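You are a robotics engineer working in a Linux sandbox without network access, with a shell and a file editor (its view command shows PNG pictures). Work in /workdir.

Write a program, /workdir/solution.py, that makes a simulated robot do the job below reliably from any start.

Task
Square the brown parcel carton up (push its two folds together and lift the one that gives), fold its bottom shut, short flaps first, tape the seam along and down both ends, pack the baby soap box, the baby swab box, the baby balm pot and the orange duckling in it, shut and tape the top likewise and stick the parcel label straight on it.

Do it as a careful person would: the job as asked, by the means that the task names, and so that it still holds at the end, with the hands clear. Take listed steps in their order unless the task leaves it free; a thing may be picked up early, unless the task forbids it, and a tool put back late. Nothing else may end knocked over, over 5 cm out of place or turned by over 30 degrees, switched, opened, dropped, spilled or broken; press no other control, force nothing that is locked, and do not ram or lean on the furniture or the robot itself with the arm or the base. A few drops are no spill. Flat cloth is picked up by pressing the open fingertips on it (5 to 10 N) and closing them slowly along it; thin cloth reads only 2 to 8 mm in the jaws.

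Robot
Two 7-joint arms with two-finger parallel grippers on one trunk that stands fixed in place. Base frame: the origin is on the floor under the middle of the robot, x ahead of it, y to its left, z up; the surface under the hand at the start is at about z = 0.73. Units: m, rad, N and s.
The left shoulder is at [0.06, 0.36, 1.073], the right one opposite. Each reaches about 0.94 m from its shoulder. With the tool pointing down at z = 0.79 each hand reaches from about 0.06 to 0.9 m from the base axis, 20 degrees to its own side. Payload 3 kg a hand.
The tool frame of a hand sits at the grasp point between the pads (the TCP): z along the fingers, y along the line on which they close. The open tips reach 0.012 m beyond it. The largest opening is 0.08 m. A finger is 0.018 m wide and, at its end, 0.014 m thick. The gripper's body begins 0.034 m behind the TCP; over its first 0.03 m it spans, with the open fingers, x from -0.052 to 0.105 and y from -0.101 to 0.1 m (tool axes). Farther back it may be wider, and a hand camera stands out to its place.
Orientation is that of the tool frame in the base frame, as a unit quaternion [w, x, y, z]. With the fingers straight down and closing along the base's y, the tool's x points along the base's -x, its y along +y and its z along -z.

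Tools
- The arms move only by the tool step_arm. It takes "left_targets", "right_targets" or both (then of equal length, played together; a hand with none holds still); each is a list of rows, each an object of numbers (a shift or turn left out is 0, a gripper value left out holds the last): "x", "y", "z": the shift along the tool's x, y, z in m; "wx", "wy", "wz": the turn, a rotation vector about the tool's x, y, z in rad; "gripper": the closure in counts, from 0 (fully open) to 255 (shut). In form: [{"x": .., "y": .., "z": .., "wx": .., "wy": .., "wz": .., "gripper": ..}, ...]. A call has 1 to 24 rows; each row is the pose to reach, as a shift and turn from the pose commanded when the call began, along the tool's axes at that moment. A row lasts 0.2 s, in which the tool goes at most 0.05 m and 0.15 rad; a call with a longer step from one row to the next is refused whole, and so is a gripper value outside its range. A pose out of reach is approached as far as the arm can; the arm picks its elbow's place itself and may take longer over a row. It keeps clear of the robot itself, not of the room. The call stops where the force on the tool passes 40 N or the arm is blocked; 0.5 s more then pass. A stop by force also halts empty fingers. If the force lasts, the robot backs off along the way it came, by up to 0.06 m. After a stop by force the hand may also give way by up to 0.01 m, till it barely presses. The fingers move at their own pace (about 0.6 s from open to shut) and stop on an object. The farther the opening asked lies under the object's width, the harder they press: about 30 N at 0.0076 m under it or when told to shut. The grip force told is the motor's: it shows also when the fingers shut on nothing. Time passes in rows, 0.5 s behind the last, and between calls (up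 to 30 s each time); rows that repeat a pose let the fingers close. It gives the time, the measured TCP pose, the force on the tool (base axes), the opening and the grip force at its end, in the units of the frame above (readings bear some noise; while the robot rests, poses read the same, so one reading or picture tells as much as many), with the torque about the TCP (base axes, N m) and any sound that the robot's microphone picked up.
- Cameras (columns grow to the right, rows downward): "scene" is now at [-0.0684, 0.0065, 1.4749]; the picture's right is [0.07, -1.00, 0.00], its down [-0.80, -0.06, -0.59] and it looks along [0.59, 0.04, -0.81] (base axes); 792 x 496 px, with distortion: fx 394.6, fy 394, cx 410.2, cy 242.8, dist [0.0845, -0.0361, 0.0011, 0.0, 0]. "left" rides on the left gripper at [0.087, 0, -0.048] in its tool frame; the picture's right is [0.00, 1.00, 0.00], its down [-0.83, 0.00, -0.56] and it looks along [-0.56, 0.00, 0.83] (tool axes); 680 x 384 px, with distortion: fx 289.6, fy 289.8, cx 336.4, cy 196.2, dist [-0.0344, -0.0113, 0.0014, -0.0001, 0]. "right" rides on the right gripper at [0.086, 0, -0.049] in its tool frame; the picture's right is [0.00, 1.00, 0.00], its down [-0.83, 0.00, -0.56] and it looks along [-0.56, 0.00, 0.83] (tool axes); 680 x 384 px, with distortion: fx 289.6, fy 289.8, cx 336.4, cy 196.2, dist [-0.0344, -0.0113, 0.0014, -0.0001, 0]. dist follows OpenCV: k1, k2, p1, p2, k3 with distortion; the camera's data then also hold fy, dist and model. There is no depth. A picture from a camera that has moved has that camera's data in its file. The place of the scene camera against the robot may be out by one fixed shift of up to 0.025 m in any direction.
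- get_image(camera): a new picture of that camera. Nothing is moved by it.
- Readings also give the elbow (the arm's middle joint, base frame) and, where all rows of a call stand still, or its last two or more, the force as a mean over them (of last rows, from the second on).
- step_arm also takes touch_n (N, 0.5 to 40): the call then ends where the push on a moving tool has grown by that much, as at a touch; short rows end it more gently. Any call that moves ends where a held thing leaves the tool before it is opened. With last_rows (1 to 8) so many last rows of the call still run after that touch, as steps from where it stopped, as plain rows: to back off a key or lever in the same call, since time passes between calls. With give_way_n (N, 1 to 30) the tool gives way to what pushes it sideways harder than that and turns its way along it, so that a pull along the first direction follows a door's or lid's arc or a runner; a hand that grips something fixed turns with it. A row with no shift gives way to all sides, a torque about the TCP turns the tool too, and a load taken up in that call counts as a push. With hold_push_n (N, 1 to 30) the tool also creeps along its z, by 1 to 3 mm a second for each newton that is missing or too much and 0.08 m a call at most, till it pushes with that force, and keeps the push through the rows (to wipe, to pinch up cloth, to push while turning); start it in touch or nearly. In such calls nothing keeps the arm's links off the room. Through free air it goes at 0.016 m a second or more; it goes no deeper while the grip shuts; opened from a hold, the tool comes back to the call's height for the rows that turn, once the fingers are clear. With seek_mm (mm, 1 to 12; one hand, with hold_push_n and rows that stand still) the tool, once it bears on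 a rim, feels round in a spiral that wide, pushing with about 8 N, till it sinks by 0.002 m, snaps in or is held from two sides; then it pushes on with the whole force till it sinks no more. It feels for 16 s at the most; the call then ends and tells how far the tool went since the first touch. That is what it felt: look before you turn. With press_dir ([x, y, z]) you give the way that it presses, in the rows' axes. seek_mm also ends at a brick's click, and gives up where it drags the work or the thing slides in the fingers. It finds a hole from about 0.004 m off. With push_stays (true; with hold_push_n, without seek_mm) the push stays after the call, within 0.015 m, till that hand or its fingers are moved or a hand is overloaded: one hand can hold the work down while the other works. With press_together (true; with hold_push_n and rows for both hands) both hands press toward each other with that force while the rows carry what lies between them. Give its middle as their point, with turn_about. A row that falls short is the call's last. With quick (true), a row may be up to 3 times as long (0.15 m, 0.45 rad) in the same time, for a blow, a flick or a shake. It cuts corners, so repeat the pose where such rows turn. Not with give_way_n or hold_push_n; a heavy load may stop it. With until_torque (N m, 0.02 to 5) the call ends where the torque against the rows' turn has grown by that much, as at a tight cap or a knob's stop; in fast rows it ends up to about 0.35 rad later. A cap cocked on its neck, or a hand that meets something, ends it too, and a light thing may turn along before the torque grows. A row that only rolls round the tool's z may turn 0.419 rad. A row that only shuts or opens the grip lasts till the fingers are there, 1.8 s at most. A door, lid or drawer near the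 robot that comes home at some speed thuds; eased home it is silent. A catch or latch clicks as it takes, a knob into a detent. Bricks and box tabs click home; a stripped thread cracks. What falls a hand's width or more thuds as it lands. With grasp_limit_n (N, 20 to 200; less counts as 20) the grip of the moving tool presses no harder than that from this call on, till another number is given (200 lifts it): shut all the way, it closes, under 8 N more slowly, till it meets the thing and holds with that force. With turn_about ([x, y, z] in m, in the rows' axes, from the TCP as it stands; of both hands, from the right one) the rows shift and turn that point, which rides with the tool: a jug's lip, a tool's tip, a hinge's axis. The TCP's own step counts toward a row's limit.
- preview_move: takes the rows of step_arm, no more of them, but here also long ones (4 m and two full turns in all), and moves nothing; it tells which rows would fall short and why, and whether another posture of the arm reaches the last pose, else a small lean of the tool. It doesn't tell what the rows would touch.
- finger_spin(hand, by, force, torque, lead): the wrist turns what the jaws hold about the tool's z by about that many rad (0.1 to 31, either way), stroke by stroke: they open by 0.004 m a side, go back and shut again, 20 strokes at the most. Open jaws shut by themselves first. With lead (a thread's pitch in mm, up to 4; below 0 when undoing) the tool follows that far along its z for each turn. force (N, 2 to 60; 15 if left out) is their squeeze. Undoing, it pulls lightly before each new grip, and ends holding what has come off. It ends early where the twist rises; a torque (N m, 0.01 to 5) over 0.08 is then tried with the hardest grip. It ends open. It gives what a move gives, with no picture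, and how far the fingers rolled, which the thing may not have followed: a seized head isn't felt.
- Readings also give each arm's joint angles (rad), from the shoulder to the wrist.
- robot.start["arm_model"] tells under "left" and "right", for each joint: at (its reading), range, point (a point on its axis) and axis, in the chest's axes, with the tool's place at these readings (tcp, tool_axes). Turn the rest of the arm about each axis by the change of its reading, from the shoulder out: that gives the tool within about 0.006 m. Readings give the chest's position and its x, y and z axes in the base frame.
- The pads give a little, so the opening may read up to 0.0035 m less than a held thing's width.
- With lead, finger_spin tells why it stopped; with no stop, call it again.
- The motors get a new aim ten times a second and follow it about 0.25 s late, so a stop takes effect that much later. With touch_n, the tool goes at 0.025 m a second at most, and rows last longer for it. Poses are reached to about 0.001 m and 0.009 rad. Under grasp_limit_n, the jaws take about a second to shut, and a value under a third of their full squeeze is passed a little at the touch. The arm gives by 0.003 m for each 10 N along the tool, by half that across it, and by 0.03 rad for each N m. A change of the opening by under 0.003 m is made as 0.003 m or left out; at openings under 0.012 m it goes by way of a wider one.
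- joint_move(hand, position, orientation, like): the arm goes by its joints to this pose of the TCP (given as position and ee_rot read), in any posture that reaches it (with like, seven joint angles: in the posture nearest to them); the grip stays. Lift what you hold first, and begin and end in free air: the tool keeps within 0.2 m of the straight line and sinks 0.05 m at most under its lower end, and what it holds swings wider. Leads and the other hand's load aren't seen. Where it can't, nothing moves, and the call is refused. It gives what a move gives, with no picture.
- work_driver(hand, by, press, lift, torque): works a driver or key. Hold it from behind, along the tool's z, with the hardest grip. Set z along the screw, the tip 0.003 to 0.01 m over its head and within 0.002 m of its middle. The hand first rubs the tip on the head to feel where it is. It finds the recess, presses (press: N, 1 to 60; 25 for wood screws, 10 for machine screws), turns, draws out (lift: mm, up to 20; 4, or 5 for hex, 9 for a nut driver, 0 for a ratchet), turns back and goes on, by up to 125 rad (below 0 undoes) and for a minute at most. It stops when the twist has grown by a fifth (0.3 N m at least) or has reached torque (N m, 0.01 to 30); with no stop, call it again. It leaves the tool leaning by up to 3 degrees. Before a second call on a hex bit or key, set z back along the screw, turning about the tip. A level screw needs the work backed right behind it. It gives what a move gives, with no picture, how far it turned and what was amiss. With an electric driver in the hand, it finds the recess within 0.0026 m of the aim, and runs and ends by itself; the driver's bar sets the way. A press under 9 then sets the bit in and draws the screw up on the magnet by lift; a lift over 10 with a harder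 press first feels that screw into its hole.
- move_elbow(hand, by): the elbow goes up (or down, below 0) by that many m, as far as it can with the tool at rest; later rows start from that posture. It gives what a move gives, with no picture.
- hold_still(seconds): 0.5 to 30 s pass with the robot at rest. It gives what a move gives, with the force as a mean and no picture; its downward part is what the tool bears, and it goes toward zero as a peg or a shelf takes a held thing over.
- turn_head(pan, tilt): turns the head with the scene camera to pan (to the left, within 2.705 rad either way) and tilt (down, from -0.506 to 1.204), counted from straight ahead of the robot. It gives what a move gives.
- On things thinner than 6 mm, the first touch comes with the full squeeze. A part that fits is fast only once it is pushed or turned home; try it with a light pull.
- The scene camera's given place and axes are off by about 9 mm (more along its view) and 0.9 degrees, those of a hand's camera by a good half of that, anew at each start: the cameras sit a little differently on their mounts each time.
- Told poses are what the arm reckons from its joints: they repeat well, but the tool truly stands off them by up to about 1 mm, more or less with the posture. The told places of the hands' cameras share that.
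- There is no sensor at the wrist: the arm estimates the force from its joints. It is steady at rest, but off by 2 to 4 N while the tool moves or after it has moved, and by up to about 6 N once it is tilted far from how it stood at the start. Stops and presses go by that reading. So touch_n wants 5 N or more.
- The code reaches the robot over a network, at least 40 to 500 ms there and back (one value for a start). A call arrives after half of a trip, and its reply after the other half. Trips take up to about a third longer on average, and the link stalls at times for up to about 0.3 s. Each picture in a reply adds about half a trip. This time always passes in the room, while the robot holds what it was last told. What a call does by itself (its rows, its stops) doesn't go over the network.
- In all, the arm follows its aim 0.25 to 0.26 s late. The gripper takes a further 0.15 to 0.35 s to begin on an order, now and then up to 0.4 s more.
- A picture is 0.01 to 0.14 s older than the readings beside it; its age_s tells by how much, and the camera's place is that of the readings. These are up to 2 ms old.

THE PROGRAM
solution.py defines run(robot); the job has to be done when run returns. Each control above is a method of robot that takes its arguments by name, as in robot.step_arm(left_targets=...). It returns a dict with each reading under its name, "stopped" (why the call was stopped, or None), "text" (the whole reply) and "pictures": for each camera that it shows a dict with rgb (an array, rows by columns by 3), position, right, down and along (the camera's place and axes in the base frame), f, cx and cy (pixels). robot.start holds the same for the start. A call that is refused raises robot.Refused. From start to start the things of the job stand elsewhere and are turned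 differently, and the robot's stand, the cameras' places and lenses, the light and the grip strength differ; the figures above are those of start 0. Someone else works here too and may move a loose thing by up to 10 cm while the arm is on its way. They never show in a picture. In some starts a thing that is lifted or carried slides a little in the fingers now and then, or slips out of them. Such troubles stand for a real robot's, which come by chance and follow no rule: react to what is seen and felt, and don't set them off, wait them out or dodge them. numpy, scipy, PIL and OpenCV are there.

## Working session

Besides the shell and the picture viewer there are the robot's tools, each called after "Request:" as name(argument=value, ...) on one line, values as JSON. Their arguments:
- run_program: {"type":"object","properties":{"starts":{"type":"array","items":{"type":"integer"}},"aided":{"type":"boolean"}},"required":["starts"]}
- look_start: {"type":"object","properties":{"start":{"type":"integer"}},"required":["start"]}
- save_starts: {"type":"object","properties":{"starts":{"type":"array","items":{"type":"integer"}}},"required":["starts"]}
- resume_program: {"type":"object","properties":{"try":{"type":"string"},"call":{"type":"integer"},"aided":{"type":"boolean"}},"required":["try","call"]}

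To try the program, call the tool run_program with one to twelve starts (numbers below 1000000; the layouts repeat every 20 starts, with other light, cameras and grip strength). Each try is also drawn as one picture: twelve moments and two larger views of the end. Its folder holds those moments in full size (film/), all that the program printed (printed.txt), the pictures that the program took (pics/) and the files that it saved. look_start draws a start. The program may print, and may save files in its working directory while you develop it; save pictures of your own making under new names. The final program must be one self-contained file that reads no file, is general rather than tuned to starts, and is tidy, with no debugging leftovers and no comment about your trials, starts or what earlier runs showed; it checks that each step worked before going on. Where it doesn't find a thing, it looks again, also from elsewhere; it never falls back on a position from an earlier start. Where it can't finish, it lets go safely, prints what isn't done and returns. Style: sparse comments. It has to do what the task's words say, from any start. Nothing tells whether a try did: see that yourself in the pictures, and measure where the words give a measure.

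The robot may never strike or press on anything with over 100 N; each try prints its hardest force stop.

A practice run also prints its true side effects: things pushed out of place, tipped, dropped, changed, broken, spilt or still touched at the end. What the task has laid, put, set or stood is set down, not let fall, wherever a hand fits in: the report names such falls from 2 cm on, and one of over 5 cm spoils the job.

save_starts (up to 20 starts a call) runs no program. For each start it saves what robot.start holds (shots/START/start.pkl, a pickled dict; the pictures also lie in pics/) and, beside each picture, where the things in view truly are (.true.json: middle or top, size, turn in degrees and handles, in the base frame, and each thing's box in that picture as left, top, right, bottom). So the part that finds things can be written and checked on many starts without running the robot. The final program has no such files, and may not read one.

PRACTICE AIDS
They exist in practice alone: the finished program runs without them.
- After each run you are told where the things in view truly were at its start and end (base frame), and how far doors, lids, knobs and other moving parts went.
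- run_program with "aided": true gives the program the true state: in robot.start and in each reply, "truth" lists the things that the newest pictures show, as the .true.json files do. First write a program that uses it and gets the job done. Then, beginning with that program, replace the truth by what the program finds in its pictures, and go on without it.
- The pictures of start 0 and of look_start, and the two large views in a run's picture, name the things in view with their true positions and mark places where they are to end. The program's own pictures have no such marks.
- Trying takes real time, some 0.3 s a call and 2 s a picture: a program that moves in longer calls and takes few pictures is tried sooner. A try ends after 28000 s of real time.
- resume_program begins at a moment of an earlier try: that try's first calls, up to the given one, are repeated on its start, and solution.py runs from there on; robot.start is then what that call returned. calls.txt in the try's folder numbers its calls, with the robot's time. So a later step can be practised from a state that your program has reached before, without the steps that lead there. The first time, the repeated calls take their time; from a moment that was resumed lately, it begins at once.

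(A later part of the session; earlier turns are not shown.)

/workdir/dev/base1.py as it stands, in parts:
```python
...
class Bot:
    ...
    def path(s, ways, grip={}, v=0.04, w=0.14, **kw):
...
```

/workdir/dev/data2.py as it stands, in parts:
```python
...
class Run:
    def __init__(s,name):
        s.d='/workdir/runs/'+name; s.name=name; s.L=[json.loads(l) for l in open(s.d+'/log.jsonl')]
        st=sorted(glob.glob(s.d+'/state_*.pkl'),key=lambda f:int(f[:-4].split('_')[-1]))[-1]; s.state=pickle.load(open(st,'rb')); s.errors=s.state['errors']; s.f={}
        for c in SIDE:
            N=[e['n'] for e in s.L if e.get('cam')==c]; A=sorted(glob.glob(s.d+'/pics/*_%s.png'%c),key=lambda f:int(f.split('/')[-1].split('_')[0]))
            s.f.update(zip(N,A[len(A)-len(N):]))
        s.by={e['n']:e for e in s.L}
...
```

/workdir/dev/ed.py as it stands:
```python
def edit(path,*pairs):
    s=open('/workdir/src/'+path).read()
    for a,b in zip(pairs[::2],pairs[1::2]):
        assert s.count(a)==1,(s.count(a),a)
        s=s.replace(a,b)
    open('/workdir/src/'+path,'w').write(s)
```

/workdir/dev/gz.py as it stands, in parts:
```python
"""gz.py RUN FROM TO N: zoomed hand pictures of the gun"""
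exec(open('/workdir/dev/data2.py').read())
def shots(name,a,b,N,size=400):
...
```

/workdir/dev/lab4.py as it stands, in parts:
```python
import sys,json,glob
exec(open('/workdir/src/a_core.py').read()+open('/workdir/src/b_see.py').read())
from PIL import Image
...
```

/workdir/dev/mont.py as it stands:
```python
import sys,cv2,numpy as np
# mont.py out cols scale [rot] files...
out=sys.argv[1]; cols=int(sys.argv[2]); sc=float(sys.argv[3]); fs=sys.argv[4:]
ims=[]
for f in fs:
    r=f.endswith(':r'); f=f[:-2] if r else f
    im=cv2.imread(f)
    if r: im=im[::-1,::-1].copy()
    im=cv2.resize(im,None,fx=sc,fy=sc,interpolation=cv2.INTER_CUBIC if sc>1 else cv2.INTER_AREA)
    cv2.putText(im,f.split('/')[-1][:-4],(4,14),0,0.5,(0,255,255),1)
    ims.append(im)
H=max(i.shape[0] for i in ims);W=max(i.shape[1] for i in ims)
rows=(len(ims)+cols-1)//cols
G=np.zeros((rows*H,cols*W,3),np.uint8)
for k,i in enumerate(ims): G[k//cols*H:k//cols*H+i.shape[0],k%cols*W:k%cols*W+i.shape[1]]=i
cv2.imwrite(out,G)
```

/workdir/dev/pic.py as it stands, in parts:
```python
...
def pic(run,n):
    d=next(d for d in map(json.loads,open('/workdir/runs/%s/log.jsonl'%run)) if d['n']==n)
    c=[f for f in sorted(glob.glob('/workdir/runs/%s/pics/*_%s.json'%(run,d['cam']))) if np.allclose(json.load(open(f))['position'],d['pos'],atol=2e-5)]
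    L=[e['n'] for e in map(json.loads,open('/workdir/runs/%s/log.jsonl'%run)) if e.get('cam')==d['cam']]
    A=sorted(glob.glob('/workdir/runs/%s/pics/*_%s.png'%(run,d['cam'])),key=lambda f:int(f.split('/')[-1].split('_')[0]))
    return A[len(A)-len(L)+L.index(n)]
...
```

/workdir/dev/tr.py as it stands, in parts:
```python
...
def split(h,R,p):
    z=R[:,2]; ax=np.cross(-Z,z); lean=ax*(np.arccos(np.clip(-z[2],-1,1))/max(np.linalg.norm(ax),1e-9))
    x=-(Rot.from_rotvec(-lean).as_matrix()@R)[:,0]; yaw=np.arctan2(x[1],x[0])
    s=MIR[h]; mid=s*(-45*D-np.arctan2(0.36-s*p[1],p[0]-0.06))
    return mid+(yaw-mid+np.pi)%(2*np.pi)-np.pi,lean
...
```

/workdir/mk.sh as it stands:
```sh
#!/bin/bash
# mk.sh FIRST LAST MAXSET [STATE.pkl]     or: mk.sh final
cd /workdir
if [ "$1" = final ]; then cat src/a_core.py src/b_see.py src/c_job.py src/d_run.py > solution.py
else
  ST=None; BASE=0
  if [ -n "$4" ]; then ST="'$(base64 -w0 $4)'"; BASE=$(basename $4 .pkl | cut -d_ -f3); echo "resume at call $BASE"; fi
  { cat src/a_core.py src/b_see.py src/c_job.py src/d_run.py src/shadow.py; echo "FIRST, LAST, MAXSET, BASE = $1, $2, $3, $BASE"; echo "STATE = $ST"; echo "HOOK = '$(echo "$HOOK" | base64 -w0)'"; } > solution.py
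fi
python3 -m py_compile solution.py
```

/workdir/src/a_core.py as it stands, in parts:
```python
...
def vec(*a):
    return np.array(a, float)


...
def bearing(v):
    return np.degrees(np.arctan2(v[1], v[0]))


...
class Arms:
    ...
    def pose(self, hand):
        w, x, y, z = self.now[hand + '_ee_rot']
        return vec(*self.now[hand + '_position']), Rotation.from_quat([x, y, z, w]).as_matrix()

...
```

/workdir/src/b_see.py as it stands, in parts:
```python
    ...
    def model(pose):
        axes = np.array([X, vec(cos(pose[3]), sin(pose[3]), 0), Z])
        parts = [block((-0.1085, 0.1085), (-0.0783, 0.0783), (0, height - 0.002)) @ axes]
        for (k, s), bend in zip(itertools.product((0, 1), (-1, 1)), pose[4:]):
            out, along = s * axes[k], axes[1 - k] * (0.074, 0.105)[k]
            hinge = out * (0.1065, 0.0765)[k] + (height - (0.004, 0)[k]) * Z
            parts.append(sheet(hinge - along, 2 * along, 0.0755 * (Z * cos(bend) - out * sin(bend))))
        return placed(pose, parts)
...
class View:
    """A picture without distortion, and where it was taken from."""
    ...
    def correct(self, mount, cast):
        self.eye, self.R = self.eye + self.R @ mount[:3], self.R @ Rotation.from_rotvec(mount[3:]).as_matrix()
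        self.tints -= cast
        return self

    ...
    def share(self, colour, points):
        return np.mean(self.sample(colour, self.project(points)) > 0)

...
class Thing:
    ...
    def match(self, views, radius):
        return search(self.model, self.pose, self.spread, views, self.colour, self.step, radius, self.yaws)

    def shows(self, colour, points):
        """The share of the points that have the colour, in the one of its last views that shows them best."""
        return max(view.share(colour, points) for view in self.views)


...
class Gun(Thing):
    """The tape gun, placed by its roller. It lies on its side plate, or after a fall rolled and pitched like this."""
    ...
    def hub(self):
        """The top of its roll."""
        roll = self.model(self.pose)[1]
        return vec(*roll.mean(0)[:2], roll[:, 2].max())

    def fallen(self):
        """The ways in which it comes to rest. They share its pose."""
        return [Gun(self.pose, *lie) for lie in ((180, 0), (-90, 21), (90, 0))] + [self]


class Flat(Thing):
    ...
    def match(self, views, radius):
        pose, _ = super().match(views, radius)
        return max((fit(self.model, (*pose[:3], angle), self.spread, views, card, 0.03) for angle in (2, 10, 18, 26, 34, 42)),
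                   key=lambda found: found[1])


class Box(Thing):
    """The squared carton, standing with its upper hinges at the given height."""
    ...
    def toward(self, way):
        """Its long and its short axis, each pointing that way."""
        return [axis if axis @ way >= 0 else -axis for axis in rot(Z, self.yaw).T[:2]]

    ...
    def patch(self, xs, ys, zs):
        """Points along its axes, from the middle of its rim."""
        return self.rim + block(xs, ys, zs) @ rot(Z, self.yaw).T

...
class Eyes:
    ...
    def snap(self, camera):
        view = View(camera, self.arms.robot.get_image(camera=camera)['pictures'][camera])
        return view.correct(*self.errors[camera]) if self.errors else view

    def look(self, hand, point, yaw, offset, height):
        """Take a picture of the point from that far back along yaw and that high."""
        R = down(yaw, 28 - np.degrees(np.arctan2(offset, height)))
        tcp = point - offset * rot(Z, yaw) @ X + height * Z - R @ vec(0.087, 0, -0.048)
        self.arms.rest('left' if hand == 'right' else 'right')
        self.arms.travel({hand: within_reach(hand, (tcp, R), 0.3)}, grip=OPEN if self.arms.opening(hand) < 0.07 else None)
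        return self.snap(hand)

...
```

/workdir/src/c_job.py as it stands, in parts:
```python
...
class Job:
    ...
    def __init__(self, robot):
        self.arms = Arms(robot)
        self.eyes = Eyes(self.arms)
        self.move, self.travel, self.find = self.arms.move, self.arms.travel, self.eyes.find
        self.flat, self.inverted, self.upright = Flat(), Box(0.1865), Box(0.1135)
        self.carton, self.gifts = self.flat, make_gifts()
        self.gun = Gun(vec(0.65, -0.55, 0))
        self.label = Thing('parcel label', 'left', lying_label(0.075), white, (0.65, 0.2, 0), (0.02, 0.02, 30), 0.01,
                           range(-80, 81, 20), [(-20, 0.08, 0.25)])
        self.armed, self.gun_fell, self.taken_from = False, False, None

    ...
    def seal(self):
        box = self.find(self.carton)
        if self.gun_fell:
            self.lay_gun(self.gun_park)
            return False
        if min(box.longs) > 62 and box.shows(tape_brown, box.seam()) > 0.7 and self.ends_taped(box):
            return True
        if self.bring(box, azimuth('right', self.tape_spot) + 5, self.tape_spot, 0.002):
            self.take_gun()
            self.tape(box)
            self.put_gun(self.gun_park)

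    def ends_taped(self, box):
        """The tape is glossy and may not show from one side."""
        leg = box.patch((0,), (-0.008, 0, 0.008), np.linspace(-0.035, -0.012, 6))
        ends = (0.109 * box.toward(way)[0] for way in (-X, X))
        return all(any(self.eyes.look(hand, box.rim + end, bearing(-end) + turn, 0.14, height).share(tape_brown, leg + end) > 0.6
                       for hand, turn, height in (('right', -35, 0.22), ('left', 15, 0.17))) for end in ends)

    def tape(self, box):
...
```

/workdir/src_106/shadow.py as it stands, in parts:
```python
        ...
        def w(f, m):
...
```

View /tmp/ez.png

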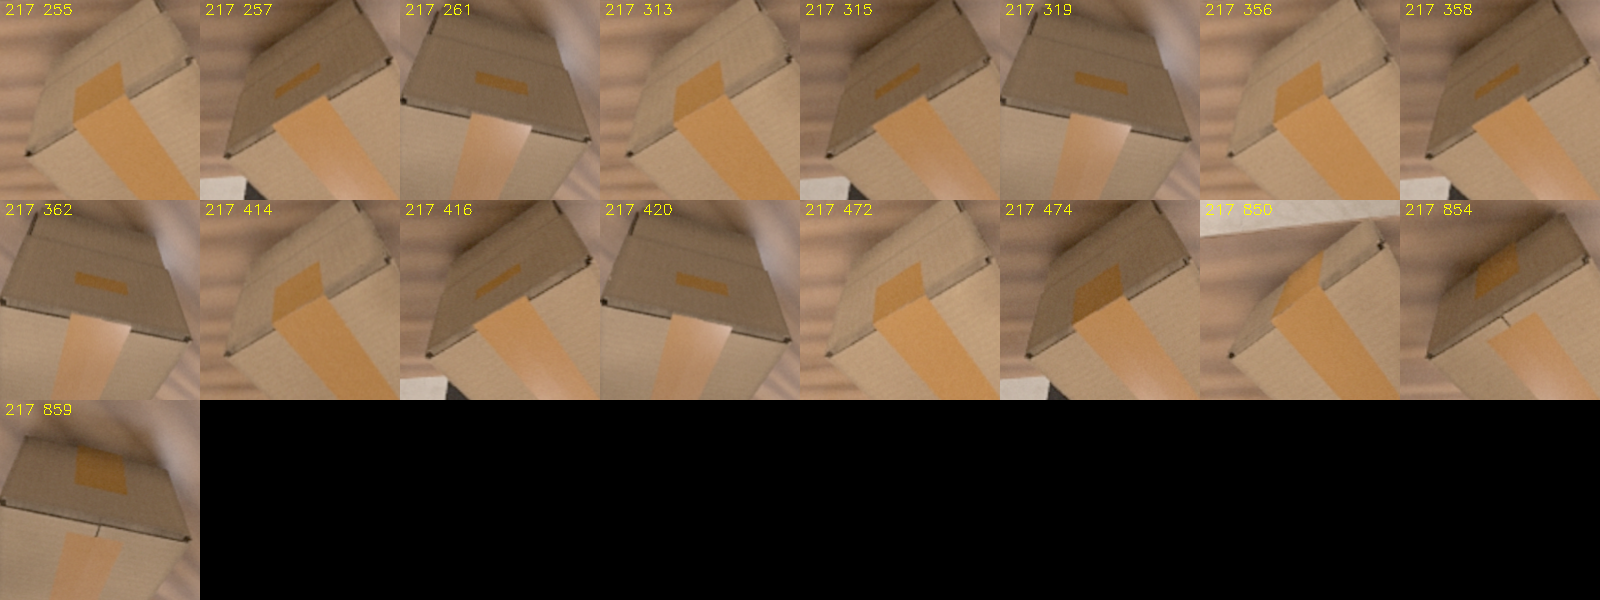

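Request:
resume_program(try="109_start217", call=198, aided=true)

```text
start 217: the program ran to its end; ended at 552 s after 59 calls; force stops 0; side effects: none; picture: runs/115_start217/film.png
truly, at the start (base frame, m): brown parcel carton middle [0.496, -0.028, 0.732], turned -39.0 degrees; baby soap box middle [0.393, 0.289, 0.754], turned -1.0 degrees; brown parcel carton inside top [0.465, -0.066, 0.808], turned -39.0 degrees; baby swab box middle [0.506, 0.209, 0.759], turned 9.0 degrees; baby balm pot middle [0.4, 0.201, 0.758], turned -85.0 degrees; orange duckling middle [0.499, 0.297, 0.761], turned -155.0 degrees; parcel label middle [0.715, 0.323, 0.805], turned -54.0 degrees; brown parcel carton back bottom flap middle [0.554, -0.195, 0.741], turned to 0.0 degrees (shut 90.0, open 0.0); brown parcel carton back wall middle [0.613, -0.121, 0.741], turned to 178.0 degrees (shut 90.0, open 0.0); brown parcel carton front bottom flap middle [0.437, -0.101, 0.732], turned to 0.0 degrees (shut 90.0, open 0.0); brown parcel carton left bottom flap middle [0.416, -0.079, 0.738], turned to 0.0 degrees (shut 90.0, open 0.0); gift board middle [0.451, 0.25, 0.734], turned -85.0 degrees; brown parcel carton left wall middle [0.473, -0.009, 0.738], turned to 2.0 degrees (shut 90.0, open 0.0); label feeder middle [0.735, 0.339, 0.767], turned -54.0 degrees; brown parcel carton back top flap middle [0.672, -0.048, 0.741], turned to 0.0 degrees (shut 90.0, open 0.0); brown parcel carton front top flap middle [0.555, 0.046, 0.732], turned to 0.0 degrees (shut 90.0, open 0.0)
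truly, at the end (base frame, m): brown parcel carton middle [0.433, -0.101, 0.861], turned -150.0 degrees; baby soap box middle [0.393, 0.289, 0.754], turned -1.0 degrees; brown parcel carton inside top [0.472, -0.168, 0.911], turned -150.0 degrees; baby swab box middle [0.506, 0.209, 0.759], turned 9.0 degrees; baby balm pot middle [0.4, 0.201, 0.758], turned -85.0 degrees; orange duckling middle [0.499, 0.297, 0.761], turned -155.0 degrees; parcel label middle [0.715, 0.323, 0.805], turned -54.0 degrees; brown parcel carton left bottom flap middle [0.531, -0.134, 0.913], turned to 89.9 degrees (shut 90.0, open 0.0); brown parcel carton back bottom flap middle [0.49, -0.202, 0.917], turned to 90.2 degrees (shut 90.0, open 0.0); brown parcel carton left wall middle [0.564, -0.115, 0.861], turned to 89.7 degrees (shut 90.0, open 0.0); brown parcel carton front bottom flap middle [0.452, -0.135, 0.917], turned to 90.2 degrees (shut 90.0, open 0.0); brown parcel carton back wall middle [0.509, -0.235, 0.861], turned to 90.3 degrees (shut 90.0, open 0.0); brown parcel carton right bottom flap middle [0.412, -0.203, 0.913], turned to 89.9 degrees (shut 90.0, open 0.0); brown parcel carton left top flap middle [0.565, -0.115, 0.772], turned to -1.3 degrees (shut 90.0, open 0.0); brown parcel carton right wall middle [0.379, -0.222, 0.861], turned to 89.7 degrees (shut 90.0, open 0.0); brown parcel carton front top flap middle [0.433, -0.102, 0.768], turned to 0.5 degrees (shut 90.0, open 0.0)
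truly, parts that move: brown parcel carton back bottom flap turns from 90 (shut) to 0 (open) degrees: 0 at the start, -12.9 to 90.3 on the way, 90.2 at the end; brown parcel carton back wall turns from 90 (shut) to 0 (open) degrees: 178 at the start, 45 to 178 on the way, 90.3 at the end; brown parcel carton front bottom flap turns from 90 (shut) to 0 (open) degrees: 0 at the start, -0.1 to 90.3 on the way, 90.2 at the end; brown parcel carton left bottom flap turns from 90 (shut) to 0 (open) degrees: 0 at the start, 0 to 113.6 on the way, 89.9 at the end; brown parcel carton left wall turns from 90 (shut) to 0 (open) degrees: 2 at the start, 2 to 135 on the way, 89.7 at the end; brown parcel carton back top flap turns from 90 (shut) to 0 (open) degrees: 0 at the start, -0.4 to 2.5 on the way, 1.3 at the end; brown parcel carton front top flap turns from 90 (shut) to 0 (open) degrees: 0 at the start, -0.1 to 2 on the way, 0.5 at the end; brown parcel carton left top flap turns from 90 (shut) to 0 (open) degrees: 0 at the start, -1.5 to 0 on the way, -1.3 at the end
done 4 call 257 t=552
```

```bash
cd /workdir; tail -8 runs/109_start217/full.txt; cat runs/109_start217/printed.txt | tail -5; python3 dev/tp.py 6 115_start217; python3 dev/ez.py 115_start217
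```

```text
  798 find gun 0.658 -0.661 0 err -0 1 0 share 0.99
  802 confirm gun 0.658 -0.661 0 err -0 1 0
  808 confirm carton 0.464 -0.172 210 90 83 85 61 45 err 0 1 -0 -1 -4 -2 10 1
== 12 tape the top call 836 t=1830
  846 find carton 0.463 -0.173 210 91 89 90 89 93 err -1 0 -0 0 -1 -0 -1 3 share 0.79
  864 find gun 0.659 -0.661 -0 err -0 -1 -0 share 0.99
  868 confirm gun 0.659 -0.661 -0 err -0 -1 -0
    at 871 step:1770 seal:1398 take_gun:993 move:185
  ! 677 pack:1502 ['heard: thud']
While trying to pack the orange duckling: stopped in row 20 (left hand): the held thing left the tool; the commanded pose is now the measured one
    at 677 step:1770 <lambda>:902 pack:1502 carry:206 move:185
While trying to tape the top: stopped in row 5 (right hand): the held thing left the tool; the commanded pose is now the measured one
    at 871 step:1770 seal:1398 take_gun:993 move:185
start217 | 220 r 143.7 0.2 -20.4 F 0 0 c -0.5 | 221 r 132.7 0.4 -47.8 F -1 -1 c -0.5 | 222 r 113.7 1.4 -47.9 F 5 -0 c -0.4 | 223 r 113.3 0.3 3.5 F 3 -1 c -0.4 | 224 r 98.4 -0.2 15.3 F 1 1 c 0.1 | 225 r 86.7 -0.9 14.9 F 2 8 c 0.1
```

View /tmp/ez.png

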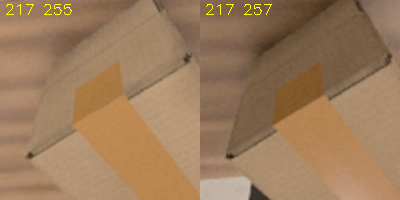

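```bash
cd /workdir; cat dev/pic.py; cat > dev/legs.py <<'E'
"""legs.py GLOBS: tape shares at the ends"""
import sys,json,glob,pickle
exec(open('/workdir/src/a_core.py').read()+open('/workdir/src/b_see.py').read())
sys.path.insert(0,'/workdir/dev')
from pic import pic
from PIL import Image
def load(f,E):
    J=json.load(open(f[:-3]+'json')); J['rgb']=np.array(Image.open(f).convert('RGB')); c=f.split('_')[-1][:-4]; return View(c,J).correct(*E[c])
for run in [d.split('/')[-1] for p in sys.argv[1:] for d in sorted(glob.glob('/workdir/runs/'+p))]:
    D='/workdir/runs/'+run
    L=[json.loads(l) for l in open(D+'/log.jsonl')]
    S=sorted((int(f.split('_')[-1][:-4]),int(f.split('_')[-2]),f) for f in glob.glob(D+'/state_*.pkl'))
    for i,d in enumerate(L):
        if d['m']=='get_image' and 'ends_taped' in d['at']:
            nxt=[s for s in S if s[0]>=d['n']]
            if not nxt: continue
            st=pickle.load(open(nxt[0][2],'rb')); k=[s for s in S if s[0]<d['n']][-1][1]
            if nxt[0][1]==k: continue
            box=Box(0.1865 if k==4 else 0.1135); box.pose=st['poses']['inverted' if k==4 else 'upright']
            v=load(pic(run,d['n']),st['errors']); e=box.toward(v.eye-box.rim)[0]
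            bv=[load(pic(run,x['n']),st['errors']) for x in [x for x in L[:i] if x['m']=='get_image' and 'find' in x['at']][-2:]]
            ys=(-0.008,0,0.008)
            r=[v.share(tape_brown,box.patch((0,),ys,zs)+0.109*e) for zs in (np.linspace(-0.035,-0.012,6),(-0.01,-0.008,-0.006))]
            top=np.vstack([box.patch((0,),ys,(0.002,))+x*e for x in (0.097,0.1,0.103)])
            r+=[w.share(tape_brown,top) for w in (v,*bv)]
            if min(r[:2])<0.9 or max(r[2:])<0.9: print(run,d['n'],d['cam'],'far' if e[0]>0 else 'near',np.round(r,2))
            else: print('.',end='')
E
python3 dev/legs.py '10[0-6]_*' '109_*' 2>&1 | tail -70
```

```text
"""pic.py RUN CALL...: path of the picture taken at these get_image calls"""
import sys,glob,json,numpy as np
def pic(run,n):
    d=next(d for d in map(json.loads,open('/workdir/runs/%s/log.jsonl'%run)) if d['n']==n)
    c=[f for f in sorted(glob.glob('/workdir/runs/%s/pics/*_%s.json'%(run,d['cam']))) if np.allclose(json.load(open(f))['position'],d['pos'],atol=2e-5)]
    L=[e['n'] for e in map(json.loads,open('/workdir/runs/%s/log.jsonl'%run)) if e.get('cam')==d['cam']]
    A=sorted(glob.glob('/workdir/runs/%s/pics/*_%s.png'%(run,d['cam'])),key=lambda f:int(f.split('/')[-1].split('_')[0]))
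    return A[len(A)-len(L)+L.index(n)]
if __name__=='__main__': print(*[pic(sys.argv[1],int(n)) for n in sys.argv[2:]])
........
```

```bash
cd /workdir; ls -d runs/*/ | awk -F/ '{print $2}' | cut -d_ -f1 | uniq -c | tr '\n' ' '; df -h /workdir | tail -1; ls runs/106_start68; grep -l ends_taped runs/*/log.jsonl | wc -l; grep -c ends_taped runs/10[0-6]*/log.jsonl | head -50
```

```text
      1 002       1 003       1 004       1 005       1 006       1 007       1 008       1 009       1 010       1 011       1 012       1 013       1 014       1 015       1 016       1 017       1 018       1 019       1 020       1 021       1 022       1 023       1 024       1 025       1 026       1 027       1 028       1 029       1 030       1 031       1 032       1 033       1 034       1 035       1 036       1 037       1 038       1 039       1 040       1 041       1 042       1 043       1 044       1 045       1 046       1 047       1 048       1 049       1 050       1 051       1 052       1 053       1 054       1 055       1 056       1 057       1 058       1 059       1 060       1 061       1 062       1 063       1 064       1 065       1 066       1 067       1 068       1 069       1 070       1 071       1 072       1 073       6 074       2 075       4 076       1 077       1 078       8 079       1 080       1 081       1 082       1 083       1 084       1 085       1 086       8 087       1 088       1 089       8 090       1 091       1 092       1 093       1 094      10 095       1 096       1 097       1 098      10 099       1 100       1 101       1 102       1 103       8 104       1 105       6 106      10 107      10 108       3 109       1 110       1 111       1 112       1 113       1 114       1 115 /dev/vda        252G  7.2G   75G   9% /
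calls.txt
film
film.png
full.txt
log.jsonl
pics
printed.txt
solution.py
state_0_0.pkl
state_1_29.pkl
state_1_44.pkl
state_2_123.pkl
state_2_50.pkl
state_2_65.pkl
state_2_92.pkl
state_3_130.pkl
state_3_139.pkl
state_3_166.pkl
state_4_172.pkl
state_4_181.pkl
state_4_198.pkl
state_4_226.pkl
state_4_261.pkl
state_4_295.pkl
state_4_329.pkl
state_4_363.pkl
47
runs/100_start126/log.jsonl:0
runs/101_start126/log.jsonl:0
runs/102_start126/log.jsonl:4
runs/103_start131/log.jsonl:0
runs/104_start0/log.jsonl:4
runs/104_start1/log.jsonl:4
runs/104_start10/log.jsonl:0
runs/104_start12/log.jsonl:4
runs/104_start17/log.jsonl:4
runs/104_start19/log.jsonl:4
runs/104_start2/log.jsonl:0
runs/104_start5/log.jsonl:4
runs/105_start10/log.jsonl:0
runs/106_start11/log.jsonl:4
runs/106_start12/log.jsonl:4
runs/106_start19/log.jsonl:4
runs/106_start2/log.jsonl:4
runs/106_start55/log.jsonl:4
runs/106_start68/log.jsonl:0
```

```bash
cd /workdir; cat > dev/legs.py <<'E'
"""legs.py GLOBS: tape shares at the ends"""
import sys,json,glob,pickle
exec(open('/workdir/src/a_core.py').read()+open('/workdir/src/b_see.py').read())
sys.path.insert(0,'/workdir/dev')
from pic import pic
from PIL import Image
from multiprocessing import Pool
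def load(f,E):
    J=json.load(open(f[:-3]+'json')); J['rgb']=np.array(Image.open(f).convert('RGB')); c=f.split('_')[-1][:-4]; return View(c,J).correct(*E[c])
def one(run):
    D='/workdir/runs/'+run; out=''
    try: L=[json.loads(l) for l in open(D+'/log.jsonl')]
    except OSError: return ''
    S=sorted((int(f.split('_')[-1][:-4]),int(f.split('_')[-2]),f) for f in glob.glob(D+'/state_*.pkl')); last=None
    for i,d in enumerate(L):
        if d['m']=='get_image' and 'ends_taped' in d['at']:
            _,k,f=[s for s in S if s[0]<d['n']][-1]; st=pickle.load(open(f,'rb'))
            if f!=last:
                box=Box(0.1865 if k==4 else 0.1135); box.pose=st['poses']['inverted' if k==4 else 'upright']
                bv=[load(pic(run,x['n']),st['errors']) for x in [x for x in L[:i] if x['m']=='get_image' and 'find' in x['at']][-2:]]
                box.pose=box.match(bv,0.04)[0]; last=f
            v=load(pic(run,d['n']),st['errors']); e=box.toward(v.eye-box.rim)[0]
            ys=(-0.008,0,0.008)
            r=[v.share(tape_brown,box.patch((0,),ys,zs)+0.109*e) for zs in (np.linspace(-0.035,-0.012,6),(-0.01,-0.008,-0.006))]
            top=np.vstack([box.patch((0,),ys,(0.002,))+x*e for x in (0.097,0.1,0.103)])
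            r+=[w.share(tape_brown,top) for w in (v,*bv)]
            if min(r[:2])<0.9 or max(r[2:])<0.9: out+='\n%s %d %s %s %s'%(run,d['n'],d['cam'],'far' if e[0]>0 else 'near',np.round(r,2))
            else: out+='.'
    return out
with Pool(4) as P: print(''.join(P.map(one,[d.split('/')[-1] for p in sys.argv[1:] for d in sorted(glob.glob('/workdir/runs/'+p))])))
E
OMP_NUM_THREADS=1 timeout 550 python3 dev/legs.py '09[5-9]_*' '10[0-6]_*' '109_*' 2>&1 | tail -70
```

```text
......
095_start102 628 right near [0. 0. 1. 1. 1.]
095_start102 687 right near [0. 0. 1. 1. 1.]
095_start102 746 right near [0. 0. 1. 1. 1.]
095_start102 805 right near [0. 0. 1. 1. 1.]
095_start102 864 right near [0.11 0.   1.   1.   1.  ]
095_start102 923 right near [0.06 0.   1.   1.   1.  ]
095_start102 982 right near [0. 0. 1. 1. 1.]
095_start102 1041 right near [0.06 0.   1.   1.   1.  ]
095_start102 1100 right near [0.17 0.11 1.   1.   1.  ]
095_start102 1159 right near [0.06 0.   1.   1.   1.  ]
095_start102 1218 right near [0.06 0.11 1.   1.   1.  ]
095_start102 1277 right near [0.17 0.33 1.   1.   1.  ]
095_start102 1336 right near [0. 0. 1. 1. 1.]
095_start102 1395 right near [0.11 0.33 1.   1.   1.  ]..........................
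098_start102 628 right near [0. 0. 1. 1. 1.]...................................................................
109_start217 257 right far [0. 0. 1. 0. 1.]
109_start217 261 left far [0.   0.   0.33 0.   1.  ].
109_start217 315 right far [0.06 0.   1.   0.   1.  ]
109_start217 319 left far [0.   0.   0.33 0.   1.  ].
109_start217 358 right far [0. 0. 1. 0. 1.]
109_start217 362 left far [0.   0.   0.33 0.   1.  ].
109_start217 416 right far [0. 0. 1. 0. 1.]
109_start217 420 left far [0.   0.   0.33 0.   1.  ]...
109_start217 854 right far [0. 0. 0. 0. 0.]
109_start217 859 left far [0. 0. 0. 0. 0.]
```

```bash
cd /workdir; sed -i 's/if min(r\[:2\])<0.9 or max(r\[2:\])<0.9/if max(r[3:])<0.9 or min(r[:2])>0.9>r[2]/' dev/legs.py; OMP_NUM_THREADS=1 timeout 550 python3 dev/legs.py '08[7-9]_*' '09[0-9]_*' '10[0-6]_*' '109_*' 2>&1 | tail -30
```

```text
..............................................................................................................................
104_start0 240 right near [1.   1.   0.89 1.   1.  ]..........................................
109_start217 854 right far [0. 0. 0. 0. 0.]
109_start217 859 left far [0. 0. 0. 0. 0.]
```

```bash
cd /workdir; cat > /tmp/e.py <<'E'
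import sys; sys.path.insert(0,'/workdir/dev')
from ed import edit
edit('c_job.py',
'''        """The tape is glossy and may not show from one side."""
        leg = box.patch((0,), (-0.008, 0, 0.008), np.linspace(-0.035, -0.012, 6))
        ends = (0.109 * box.toward(way)[0] for way in (-X, X))
        return all(any(self.eyes.look(hand, box.rim + end, bearing(-end) + turn, 0.14, height).share(tape_brown, leg + end) > 0.6
                       for hand, turn, height in (('right', -35, 0.22), ('left', 15, 0.17))) for end in ends)
''',
'''        """Up to both edges and down the walls. The tape is glossy and may not show from one side."""
        brink = box.patch((-0.003, 0, 0.003), (-0.008, 0, 0.008), (0.002,))
        leg = box.patch((0,), (-0.008, 0, 0.008), np.linspace(-0.035, -0.008, 7))
        for out in (box.toward(-X)[0], box.toward(X)[0]):
            views = (self.eyes.look(hand, box.rim + 0.109 * out, bearing(-out) + turn, 0.14, height)
                     for hand, turn, height in (('right', -35, 0.22), ('left', 15, 0.17)))
            if box.shows(tape_brown, brink + 0.1 * out) < 0.6 or all(v.share(tape_brown, leg + 0.109 * out) < 0.65 for v in views):
                return False
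        return True
''')
E
python3 /tmp/e.py; ./mk.sh 8 14 6 runs/109_start212/state_8_492.pkl; grep -n "lifted" src/shadow.py; tail -22 runs/109_start212/full.txt | head -14
```

```text
resume at call 492
== 6 open the top call 400 t=862
  405 confirm carton 0.481 -0.159 359 93 1 0 -1 1 err -1 2 -1 2 0 -1 -1 1
== 6 open the top call 408 t=883
  416 find carton 0.482 -0.160 -0 93 1 2 -43 -43 err -1 1 -0 1 0 1 -1 1 share 0.78
  419 confirm carton 0.482 -0.160 -0 93 1 2 -43 -43 err -1 1 -0 1 0 1 -1 1
== 6 open the top call 425 t=916
  431 find carton 0.452 -0.158 -91 89 1 0 -44 -41 err 0 1 0 -2 -0 -1 -1 3 share 0.81
  436 confirm carton 0.452 -0.158 -91 89 1 0 -44 -41 err 0 1 0 -2 -0 -1 -1 3
== 6 open the top call 439 t=950
  447 find carton 0.451 -0.159 269 91 -45 -42 -42 -43 err 1 -0 0 0 -2 2 0 1 share 0.74
== 7 pack the baby soap box call 447 t=965
  451 find soap 0.451 0.334 107 err 0 -0 -0 share 1.00
  461 confirm carton 0.451 -0.159 269 91 -45 -42 -42 -43 err 1 -0 0 0 -2 2 0 1
== 7 pack the baby soap box call 466 t=1003
```

```bash
cd /workdir; HOOK='job.gifts[1].lifted=True' ./mk.sh 8 14 6 runs/109_start212/state_8_492.pkl
```

```text
resume at call 492
```

Request:
resume_program(try="109_start212", call=492, aided=true)

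```text
start 212: the program ran to its end; ended at 1862 s after 405 calls; force stops 0; side effects: none; picture: runs/116_start212/film.png
truly, at the start (base frame, m): brown parcel carton middle [0.473, -0.128, 0.732], turned 40.0 degrees; baby soap box middle [0.451, 0.334, 0.754], turned -73.0 degrees; brown parcel carton inside top [0.505, -0.166, 0.808], turned 40.0 degrees; baby swab box middle [0.411, 0.202, 0.759], turned -63.0 degrees; baby balm pot middle [0.37, 0.301, 0.758], turned -157.0 degrees; orange duckling middle [0.492, 0.236, 0.761], turned 133.0 degrees; parcel label middle [0.708, 0.15, 0.805], turned -100.0 degrees; brown parcel carton left bottom flap middle [0.508, -0.216, 0.738], turned to 0.0 degrees (shut 90.0, open 0.0); brown parcel carton front bottom flap middle [0.533, -0.2, 0.732], turned to 0.0 degrees (shut 90.0, open 0.0); brown parcel carton left wall middle [0.45, -0.148, 0.738], turned to 2.0 degrees (shut 90.0, open 0.0); brown parcel carton back bottom flap middle [0.648, -0.103, 0.741], turned to 0.0 degrees (shut 90.0, open 0.0); gift board middle [0.432, 0.267, 0.734], turned -157.0 degrees; brown parcel carton back wall middle [0.587, -0.031, 0.741], turned to 178.0 degrees (shut 90.0, open 0.0); brown parcel carton back top flap middle [0.527, 0.04, 0.741], turned to 0.0 degrees (shut 90.0, open 0.0); brown parcel carton left top flap middle [0.392, -0.079, 0.738], turned to 0.0 degrees (shut 90.0, open 0.0); brown parcel carton front top flap middle [0.412, -0.056, 0.732], turned to 0.0 degrees (shut 90.0, open 0.0)
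truly, at the end (base frame, m): brown parcel carton middle [0.446, -0.233, 0.789], turned 165.0 degrees; parcel label middle [0.475, -0.128, 0.845], turned -105.0 degrees; blue tape gun middle [0.47, -0.47, 0.759], turned 17.0 degrees
truly, parts that move: brown parcel carton left bottom flap turns from 90 (shut) to 0 (open) degrees: 0 at the start, 0 to 111.6 on the way, 89.7 at the end; brown parcel carton front bottom flap turns from 90 (shut) to 0 (open) degrees: 0 at the start, -0.1 to 90.3 on the way, 89.5 at the end; brown parcel carton left wall turns from 90 (shut) to 0 (open) degrees: 2 at the start, 2 to 135 on the way, 88.9 at the end; brown parcel carton back bottom flap turns from 90 (shut) to 0 (open) degrees: 0 at the start, -18.5 to 90.3 on the way, 89.6 at the end; brown parcel carton back wall turns from 90 (shut) to 0 (open) degrees: 178 at the start, 45 to 178 on the way, 91.1 at the end; brown parcel carton back top flap turns from 90 (shut) to 0 (open) degrees: 0 at the start, -78.7 to 90.3 on the way, 90.1 at the end; brown parcel carton left top flap turns from 90 (shut) to 0 (open) degrees: 0 at the start, -80.8 to 112.1 on the way, 89.8 at the end; brown parcel carton front top flap turns from 90 (shut) to 0 (open) degrees: 0 at the start, -81.4 to 90.3 on the way, 90.1 at the end
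done 14 call 897 t=1862
```

```bash
cd /workdir; grep -v confirm runs/116_start212/full.txt | head -14; python3 dev/tp.py 6 116_start212; python3 - <<'E'
import json
L=[json.loads(l) for l in open('/workdir/runs/116_start212/log.jsonl')]
print([(d['n'],d['at'][-40:]) for d in L if d['m']=='get_image' and 'lay_label' in d['at']])
E
cat dev/fin.py | head -40
```

```text
== 8 pack the baby swab box call 492 t=1049
  501 find carton 0.451 -0.160 269 92 -44 -42 -44 -41 err 1 -1 0 1 -1 1 -2 3 tilt 91 share 0.75
  525 find swab 0.457 -0.013 98 err -0 -1 1 share 0.99
== 8 pack the baby swab box call 533 t=1123
  546 find carton 0.451 -0.296 269 91 -40 -46 -44 -41 err 1 4 0 -0 3 -3 -2 3 tilt 91 share 0.74
  550 find swab 0.457 -0.013 97 err -1 -2 0 share 1.00
== 8 pack the baby swab box call 562 t=1180
  572 find carton 0.450 -0.297 269 90 -40 -45 -44 -42 err 0 4 0 -1 3 -3 -1 2 tilt 91 share 0.79
  576 find swab 0.608 -0.013 98 err -0 -0 -0 share 1.00
== 8 pack the baby swab box call 584 t=1224
  597 find carton 0.451 -0.163 269 90 -42 -44 -44 -41 err 1 1 0 -1 1 -0 -2 3 tilt 91 share 0.71
  601 find swab 0.608 -0.013 98 err -0 -0 0 share 1.00
== 8 pack the baby swab box call 617 t=1287
== 9 pack the baby balm pot call 621 t=1293
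start212 | 761 r 142.2 -0.8 -19.9 F 0 0 c 0.0 | 762 r 130.6 0.4 -48.0 F 1 -2 c 0.0 | 763 r 114.7 -0.3 -49.2 F 7 -0 c 0.0 | 764 r 112.8 0.6 2.1 F 4 -1 c 0.0 | 765 r 96.6 0.8 14.5 F 4 4 c 0.0 | 766 r 83.7 0.8 13.2 F 3 4 c 0.0
[(841, 'lay_label:1617>confirm:806>snap:756'), (852, 'lay_label:1627>confirm:806>snap:756'), (854, 'stick:1594>lay_label:1630>snap:756')]
"""fin.py GLOB: tape ends and contents from the pictures of runs without a log"""
import sys,json,glob,cv2,numpy as np
rows=[]
def crop(f,J,m,half,S):
    e=np.array(J['position']); q=np.array([J['right'],J['down'],J['along']])@(m-e); px=np.array([J['cx'],J['cy']])+J['f']*q[:2]/q[2]; h=int(half*J['f']/q[2])
    im=cv2.getRectSubPix(cv2.imread(f),(2*h,2*h),tuple(map(float,px))); im=cv2.resize(im,(S,S),interpolation=cv2.INTER_CUBIC); return np.uint8(255*(im/255.)**0.65)
S=130
for d in [d for p in sys.argv[1:] for d in sorted(glob.glob('/workdir/runs/'+p))]:
    o=[];last=None
    for f in sorted(glob.glob(d+'/pics/*.png'),key=lambda f:int(f.split('/')[-1].split('_')[0])):
        if 'scene' in f: continue
        J=json.load(open(f[:-3]+'json')); e=np.array(J['position']); a=np.array(J['along']); pitch=np.degrees(np.arccos(-a[2])); h=a*(1,1,0); h/=np.linalg.norm(h)+1e-9
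        for cam,H in (('right',0.22),('left',0.17)):
            for rim in (0.9165,0.8435):
                if cam in f and abs(e[2]-rim-H)<0.003 and abs(pitch-6-np.degrees(np.arctan2(0.14,H)))<1.5:
                    im=crop(f,J,e+0.14*h-(H+0.015)*np.array([0,0,1]),0.085,S); cv2.putText(im,d[-3:]+' '+f.split('/')[-1][:5],(4,14),0,.45,(0,255,255),1); o.append(im)
        if 'left' in f and abs(e[2]-1.09)<0.003 and abs(pitch-6)<1.5 and e[1]<-0.1: last=crop(f,J,e-np.array([0,0,0.3]),0.16,S)
    if last is not None: o.insert(0,last)
    rows.append(o)
rows=[o[i:i+7] for o in rows for i in range(0,len(o),7)]
C=max(map(len,rows)); B=np.zeros((S,S,3),np.uint8)
rows=[np.hstack(o+[B]*(C-len(o))) for o in rows]
if len(rows)>6:
    rows+=[rows[0]*0]*(len(rows)%2); n=len(rows)//2; G=np.hstack([np.vstack(rows[:n]),np.vstack(rows[n:])])
else: G=np.vstack(rows)
cv2.imwrite('/tmp/fin.png',G); print(G.shape)
```

```bash
cd /workdir; cat runs/106_start68/printed.txt | head -30; grep -v confirm runs/106_start68/full.txt | tail -22 | cut -c1-170; python3 - <<'E'
import json
L=[json.loads(l) for l in open('/workdir/runs/106_start68/log.jsonl')]
print([(d['n'],d['T'].get('blue tape gun')) for d in L if d['m']=='get_image' and 226<d['n']<262])
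E
```

```text
  ! 221 seal:1399>tape:1430 ['heard: thud']
DROP out [ 0.68 -0.28  1.12]
While trying to tape the bottom: dropped
    at 222 step:1770 seal:1399 tape:1430 roll:1425 move:176 drop:17
While trying to tape the bottom: the tape gun is not to be found
    at 259 step:1770 seal:1393 lay_gun:969 find2:1736 find:798
While trying to tape the bottom: the tape gun is not to be found
    at 293 step:1770 seal:1393 lay_gun:969 find2:1736 find:798
While trying to tape the bottom: the tape gun is not to be found
    at 327 step:1770 seal:1393 lay_gun:969 find2:1736 find:798
While trying to tape the bottom: the tape gun is not to be found
    at 361 step:1770 seal:1393 lay_gun:969 find2:1736 find:798
While trying to tape the bottom: the tape gun is not to be found
    at 395 step:1770 seal:1393 lay_gun:969 find2:1736 find:798
== 4 tape the bottom call 181 t=354
  188 find carton 0.457 -0.177 30 89 84 83 47 56 err -1 -2 -0 0 -3 -4 3 4 share 0.66
== 4 tape the bottom call 198 t=388
  205 find carton 0.473 -0.168 31 87 83 80 55 60 err 1 -2 1 -2 -4 -8 11 8 share 0.67
  208 find gun 0.650 -0.660 -0 err -1 -0 -0 share 0.99
  ! 221 seal:1399>tape:1430 ['heard: thud']
    at 222 step:1770 seal:1399 tape:1430 roll:1425 move:176 drop:17
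== 4 tape the bottom call 226 t=441
  231 find carton 0.473 -0.168 28 90 84 74 48 55 err 1 -2 -2 0 -2 -13 2 3 share 0.66
    at 259 step:1770 seal:1393 lay_gun:969 find2:1736 find:798
== 4 tape the bottom call 261 t=537
  265 find carton 0.473 -0.167 29 90 85 67 47 57 err 2 -1 -1 1 -2 -20 1 5 share 0.66
    at 293 step:1770 seal:1393 lay_gun:969 find2:1736 find:798
== 4 tape the bottom call 295 t=632
  299 find carton 0.474 -0.167 29 90 85 65 46 58 err 2 -2 -1 1 -2 -23 1 5 share 0.69
    at 327 step:1770 seal:1393 lay_gun:969 find2:1736 find:798
== 4 tape the bottom call 329 t=719
  333 find carton 0.473 -0.167 28 90 87 67 52 54 err 1 -1 -2 0 0 -20 6 2 share 0.67
    at 361 step:1770 seal:1393 lay_gun:969 find2:1736 find:798
== 4 tape the bottom call 363 t=805
  367 find carton 0.473 -0.167 29 90 85 67 47 57 err 2 -2 -1 1 -2 -20 1 5 share 0.64
    at 395 step:1770 seal:1393 lay_gun:969 find2:1736 find:798
[(229, {'centre': [0.758, -0.251, 0.81], 'yaw': -143.0, 'tilt': 90}), (231, None), (234, {'centre': [0.758, -0.251, 0.81], 'yaw': -143.0, 'tilt': 90}), (237, {'centre': [0.758, -0.251, 0.81], 'yaw': -143.0, 'tilt': 90}), (240, {'centre': [0.758, -0.251, 0.81], 'yaw': -143.0, 'tilt': 90}), (243, {'centre': [0.758, -0.251, 0.81], 'yaw': -143.0, 'tilt': 90}), (245, {'centre': [0.758, -0.251, 0.81], 'yaw': -143.0, 'tilt': 90}), (247, {'centre': [0.758, -0.251, 0.81], 'yaw': -143.0, 'tilt': 90}), (249, {'centre': [0.758, -0.251, 0.81], 'yaw': -143.0, 'tilt': 90}), (251, {'centre': [0.758, -0.251, 0.81], 'yaw': -143.0, 'tilt': 90}), (253, {'centre': [0.758, -0.251, 0.81], 'yaw': -143.0, 'tilt': 90}), (255, {'centre': [0.758, -0.251, 0.81], 'yaw': -143.0, 'tilt': 90}), (257, {'centre': [0.758, -0.251, 0.81], 'yaw': -143.0, 'tilt': 90}), (259, {'centre': [0.758, -0.251, 0.81],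 'yaw': -143.0, 'tilt': 90})]
```

```bash
cd /workdir; python3 dev/mont.py /tmp/m.png 2 0.9 $(python3 dev/pic.py 106_start68 234 237 243 253); grep -n "" runs/106_start68/calls.txt | sed -n 234,237p | cut -c1-200
```

```text
234:234 455.8 s get_image
235:235 456.7 s step_arm
236:236 460.7 s joint_move
237:237 460.8 s get_image
```

View /tmp/m.png

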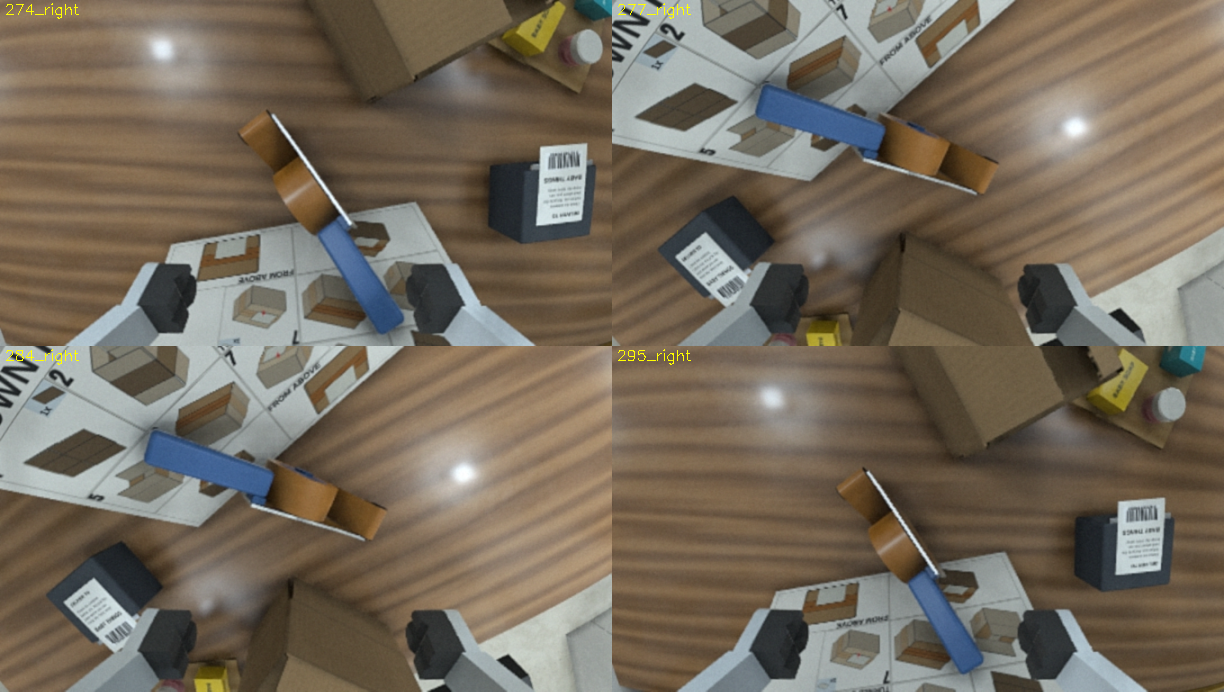

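```bash
cd /workdir; cat > /tmp/g.py <<'E'
import sys,json,glob,pickle
exec(open('/workdir/src/a_core.py').read()+open('/workdir/src/b_see.py').read())
sys.path.insert(0,'/workdir/dev')
from pic import pic
from PIL import Image
E=pickle.load(open('/workdir/runs/106_start68/state_4_226.pkl','rb'))['errors']
def load(f):
    J=json.load(open(f[:-3]+'json')); J['rgb']=np.array(Image.open(f).convert('RGB')); c=f.split('_')[-1][:-4]; return View(c,J).correct(*E[c])
vs=[load(pic('106_start68',n)) for n in (234,237)]
for roll in (90,-90):
    for pitch in (-40,-30,-20,-10,0,10,21,30):
        g=Gun(vec(0.68,-0.3,-143),roll,pitch); p,s=g.match(vs,0.12); g.pose[:]=p
        P=g.model(p); print(roll,pitch,np.round(p,3),round(s,2),'hub',g.hub().round(3),'handle z',P[0][:,2].min().round(3),P[0][:,2].max().round(3))
E
python3 /tmp/g.py
```

```text
90 -40 [   0.573   -0.345 -144.013] 0.42 hub [ 0.686 -0.303  0.834] handle z 0.792 0.889
90 -30 [   0.568   -0.35  -143.282] 0.3 hub [ 0.674 -0.312  0.833] handle z 0.78 0.861
90 -20 [   0.627   -0.306 -144.991] 0.28 hub [ 0.73  -0.273  0.834] handle z 0.768 0.83
90 -10 [   0.584   -0.365 -137.575] 0.3 hub [ 0.681 -0.32   0.833] handle z 0.756 0.797
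90 0 [   0.634   -0.318 -137.603] 0.28 hub [ 0.734 -0.271  0.834] handle z 0.745 0.764
90 10 [   0.572   -0.365 -140.394] 0.27 hub [ 0.679 -0.319  0.85 ] handle z 0.73 0.771
90 21 [   0.653   -0.304 -133.049] 0.24 hub [ 0.76  -0.236  0.883] handle z 0.73 0.794
90 30 [   0.715   -0.258 -143.855] 0.37 hub [ 0.844 -0.204  0.907] handle z 0.73 0.811
-90 -40 [   0.601   -0.323 -144.714] 0.47 hub [ 0.744 -0.263  0.834] handle z 0.833 0.931
-90 -30 [   0.61    -0.322 -143.051] 0.69 hub [ 0.738 -0.268  0.833] handle z 0.826 0.907
-90 -20 [   0.556   -0.356 -144.291] 0.4 hub [ 0.674 -0.312  0.834] handle z 0.819 0.881
-90 -10 [   0.621   -0.32  -140.817] 0.32 hub [ 0.729 -0.275  0.833] handle z 0.809 0.85
-90 0 [   0.627   -0.318 -139.778] 0.29 hub [ 0.728 -0.276  0.834] handle z 0.8 0.818
-90 10 [   0.631   -0.317 -138.651] 0.31 hub [ 0.73  -0.275  0.833] handle z 0.766 0.807
-90 21 [   0.633   -0.319 -137.587] 0.29 hub [ 0.732 -0.274  0.834] handle z 0.731 0.795
-90 30 [   0.573   -0.357 -142.844] 0.24 hub [ 0.68  -0.319  0.861] handle z 0.73 0.811
```

```bash
cd /workdir; cat > /tmp/e.py <<'E'
import sys; sys.path.insert(0,'/workdir/dev')
from ed import edit
edit('b_see.py',"((180, 0), (-90, 21), (90, 0))","((180, 0), (-90, 21), (-90, -30), (90, 0))")
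E
python3 /tmp/e.py; ./mk.sh 4 4 3 runs/106_start68/state_4_226.pkl
```

```text
resume at call 226
```

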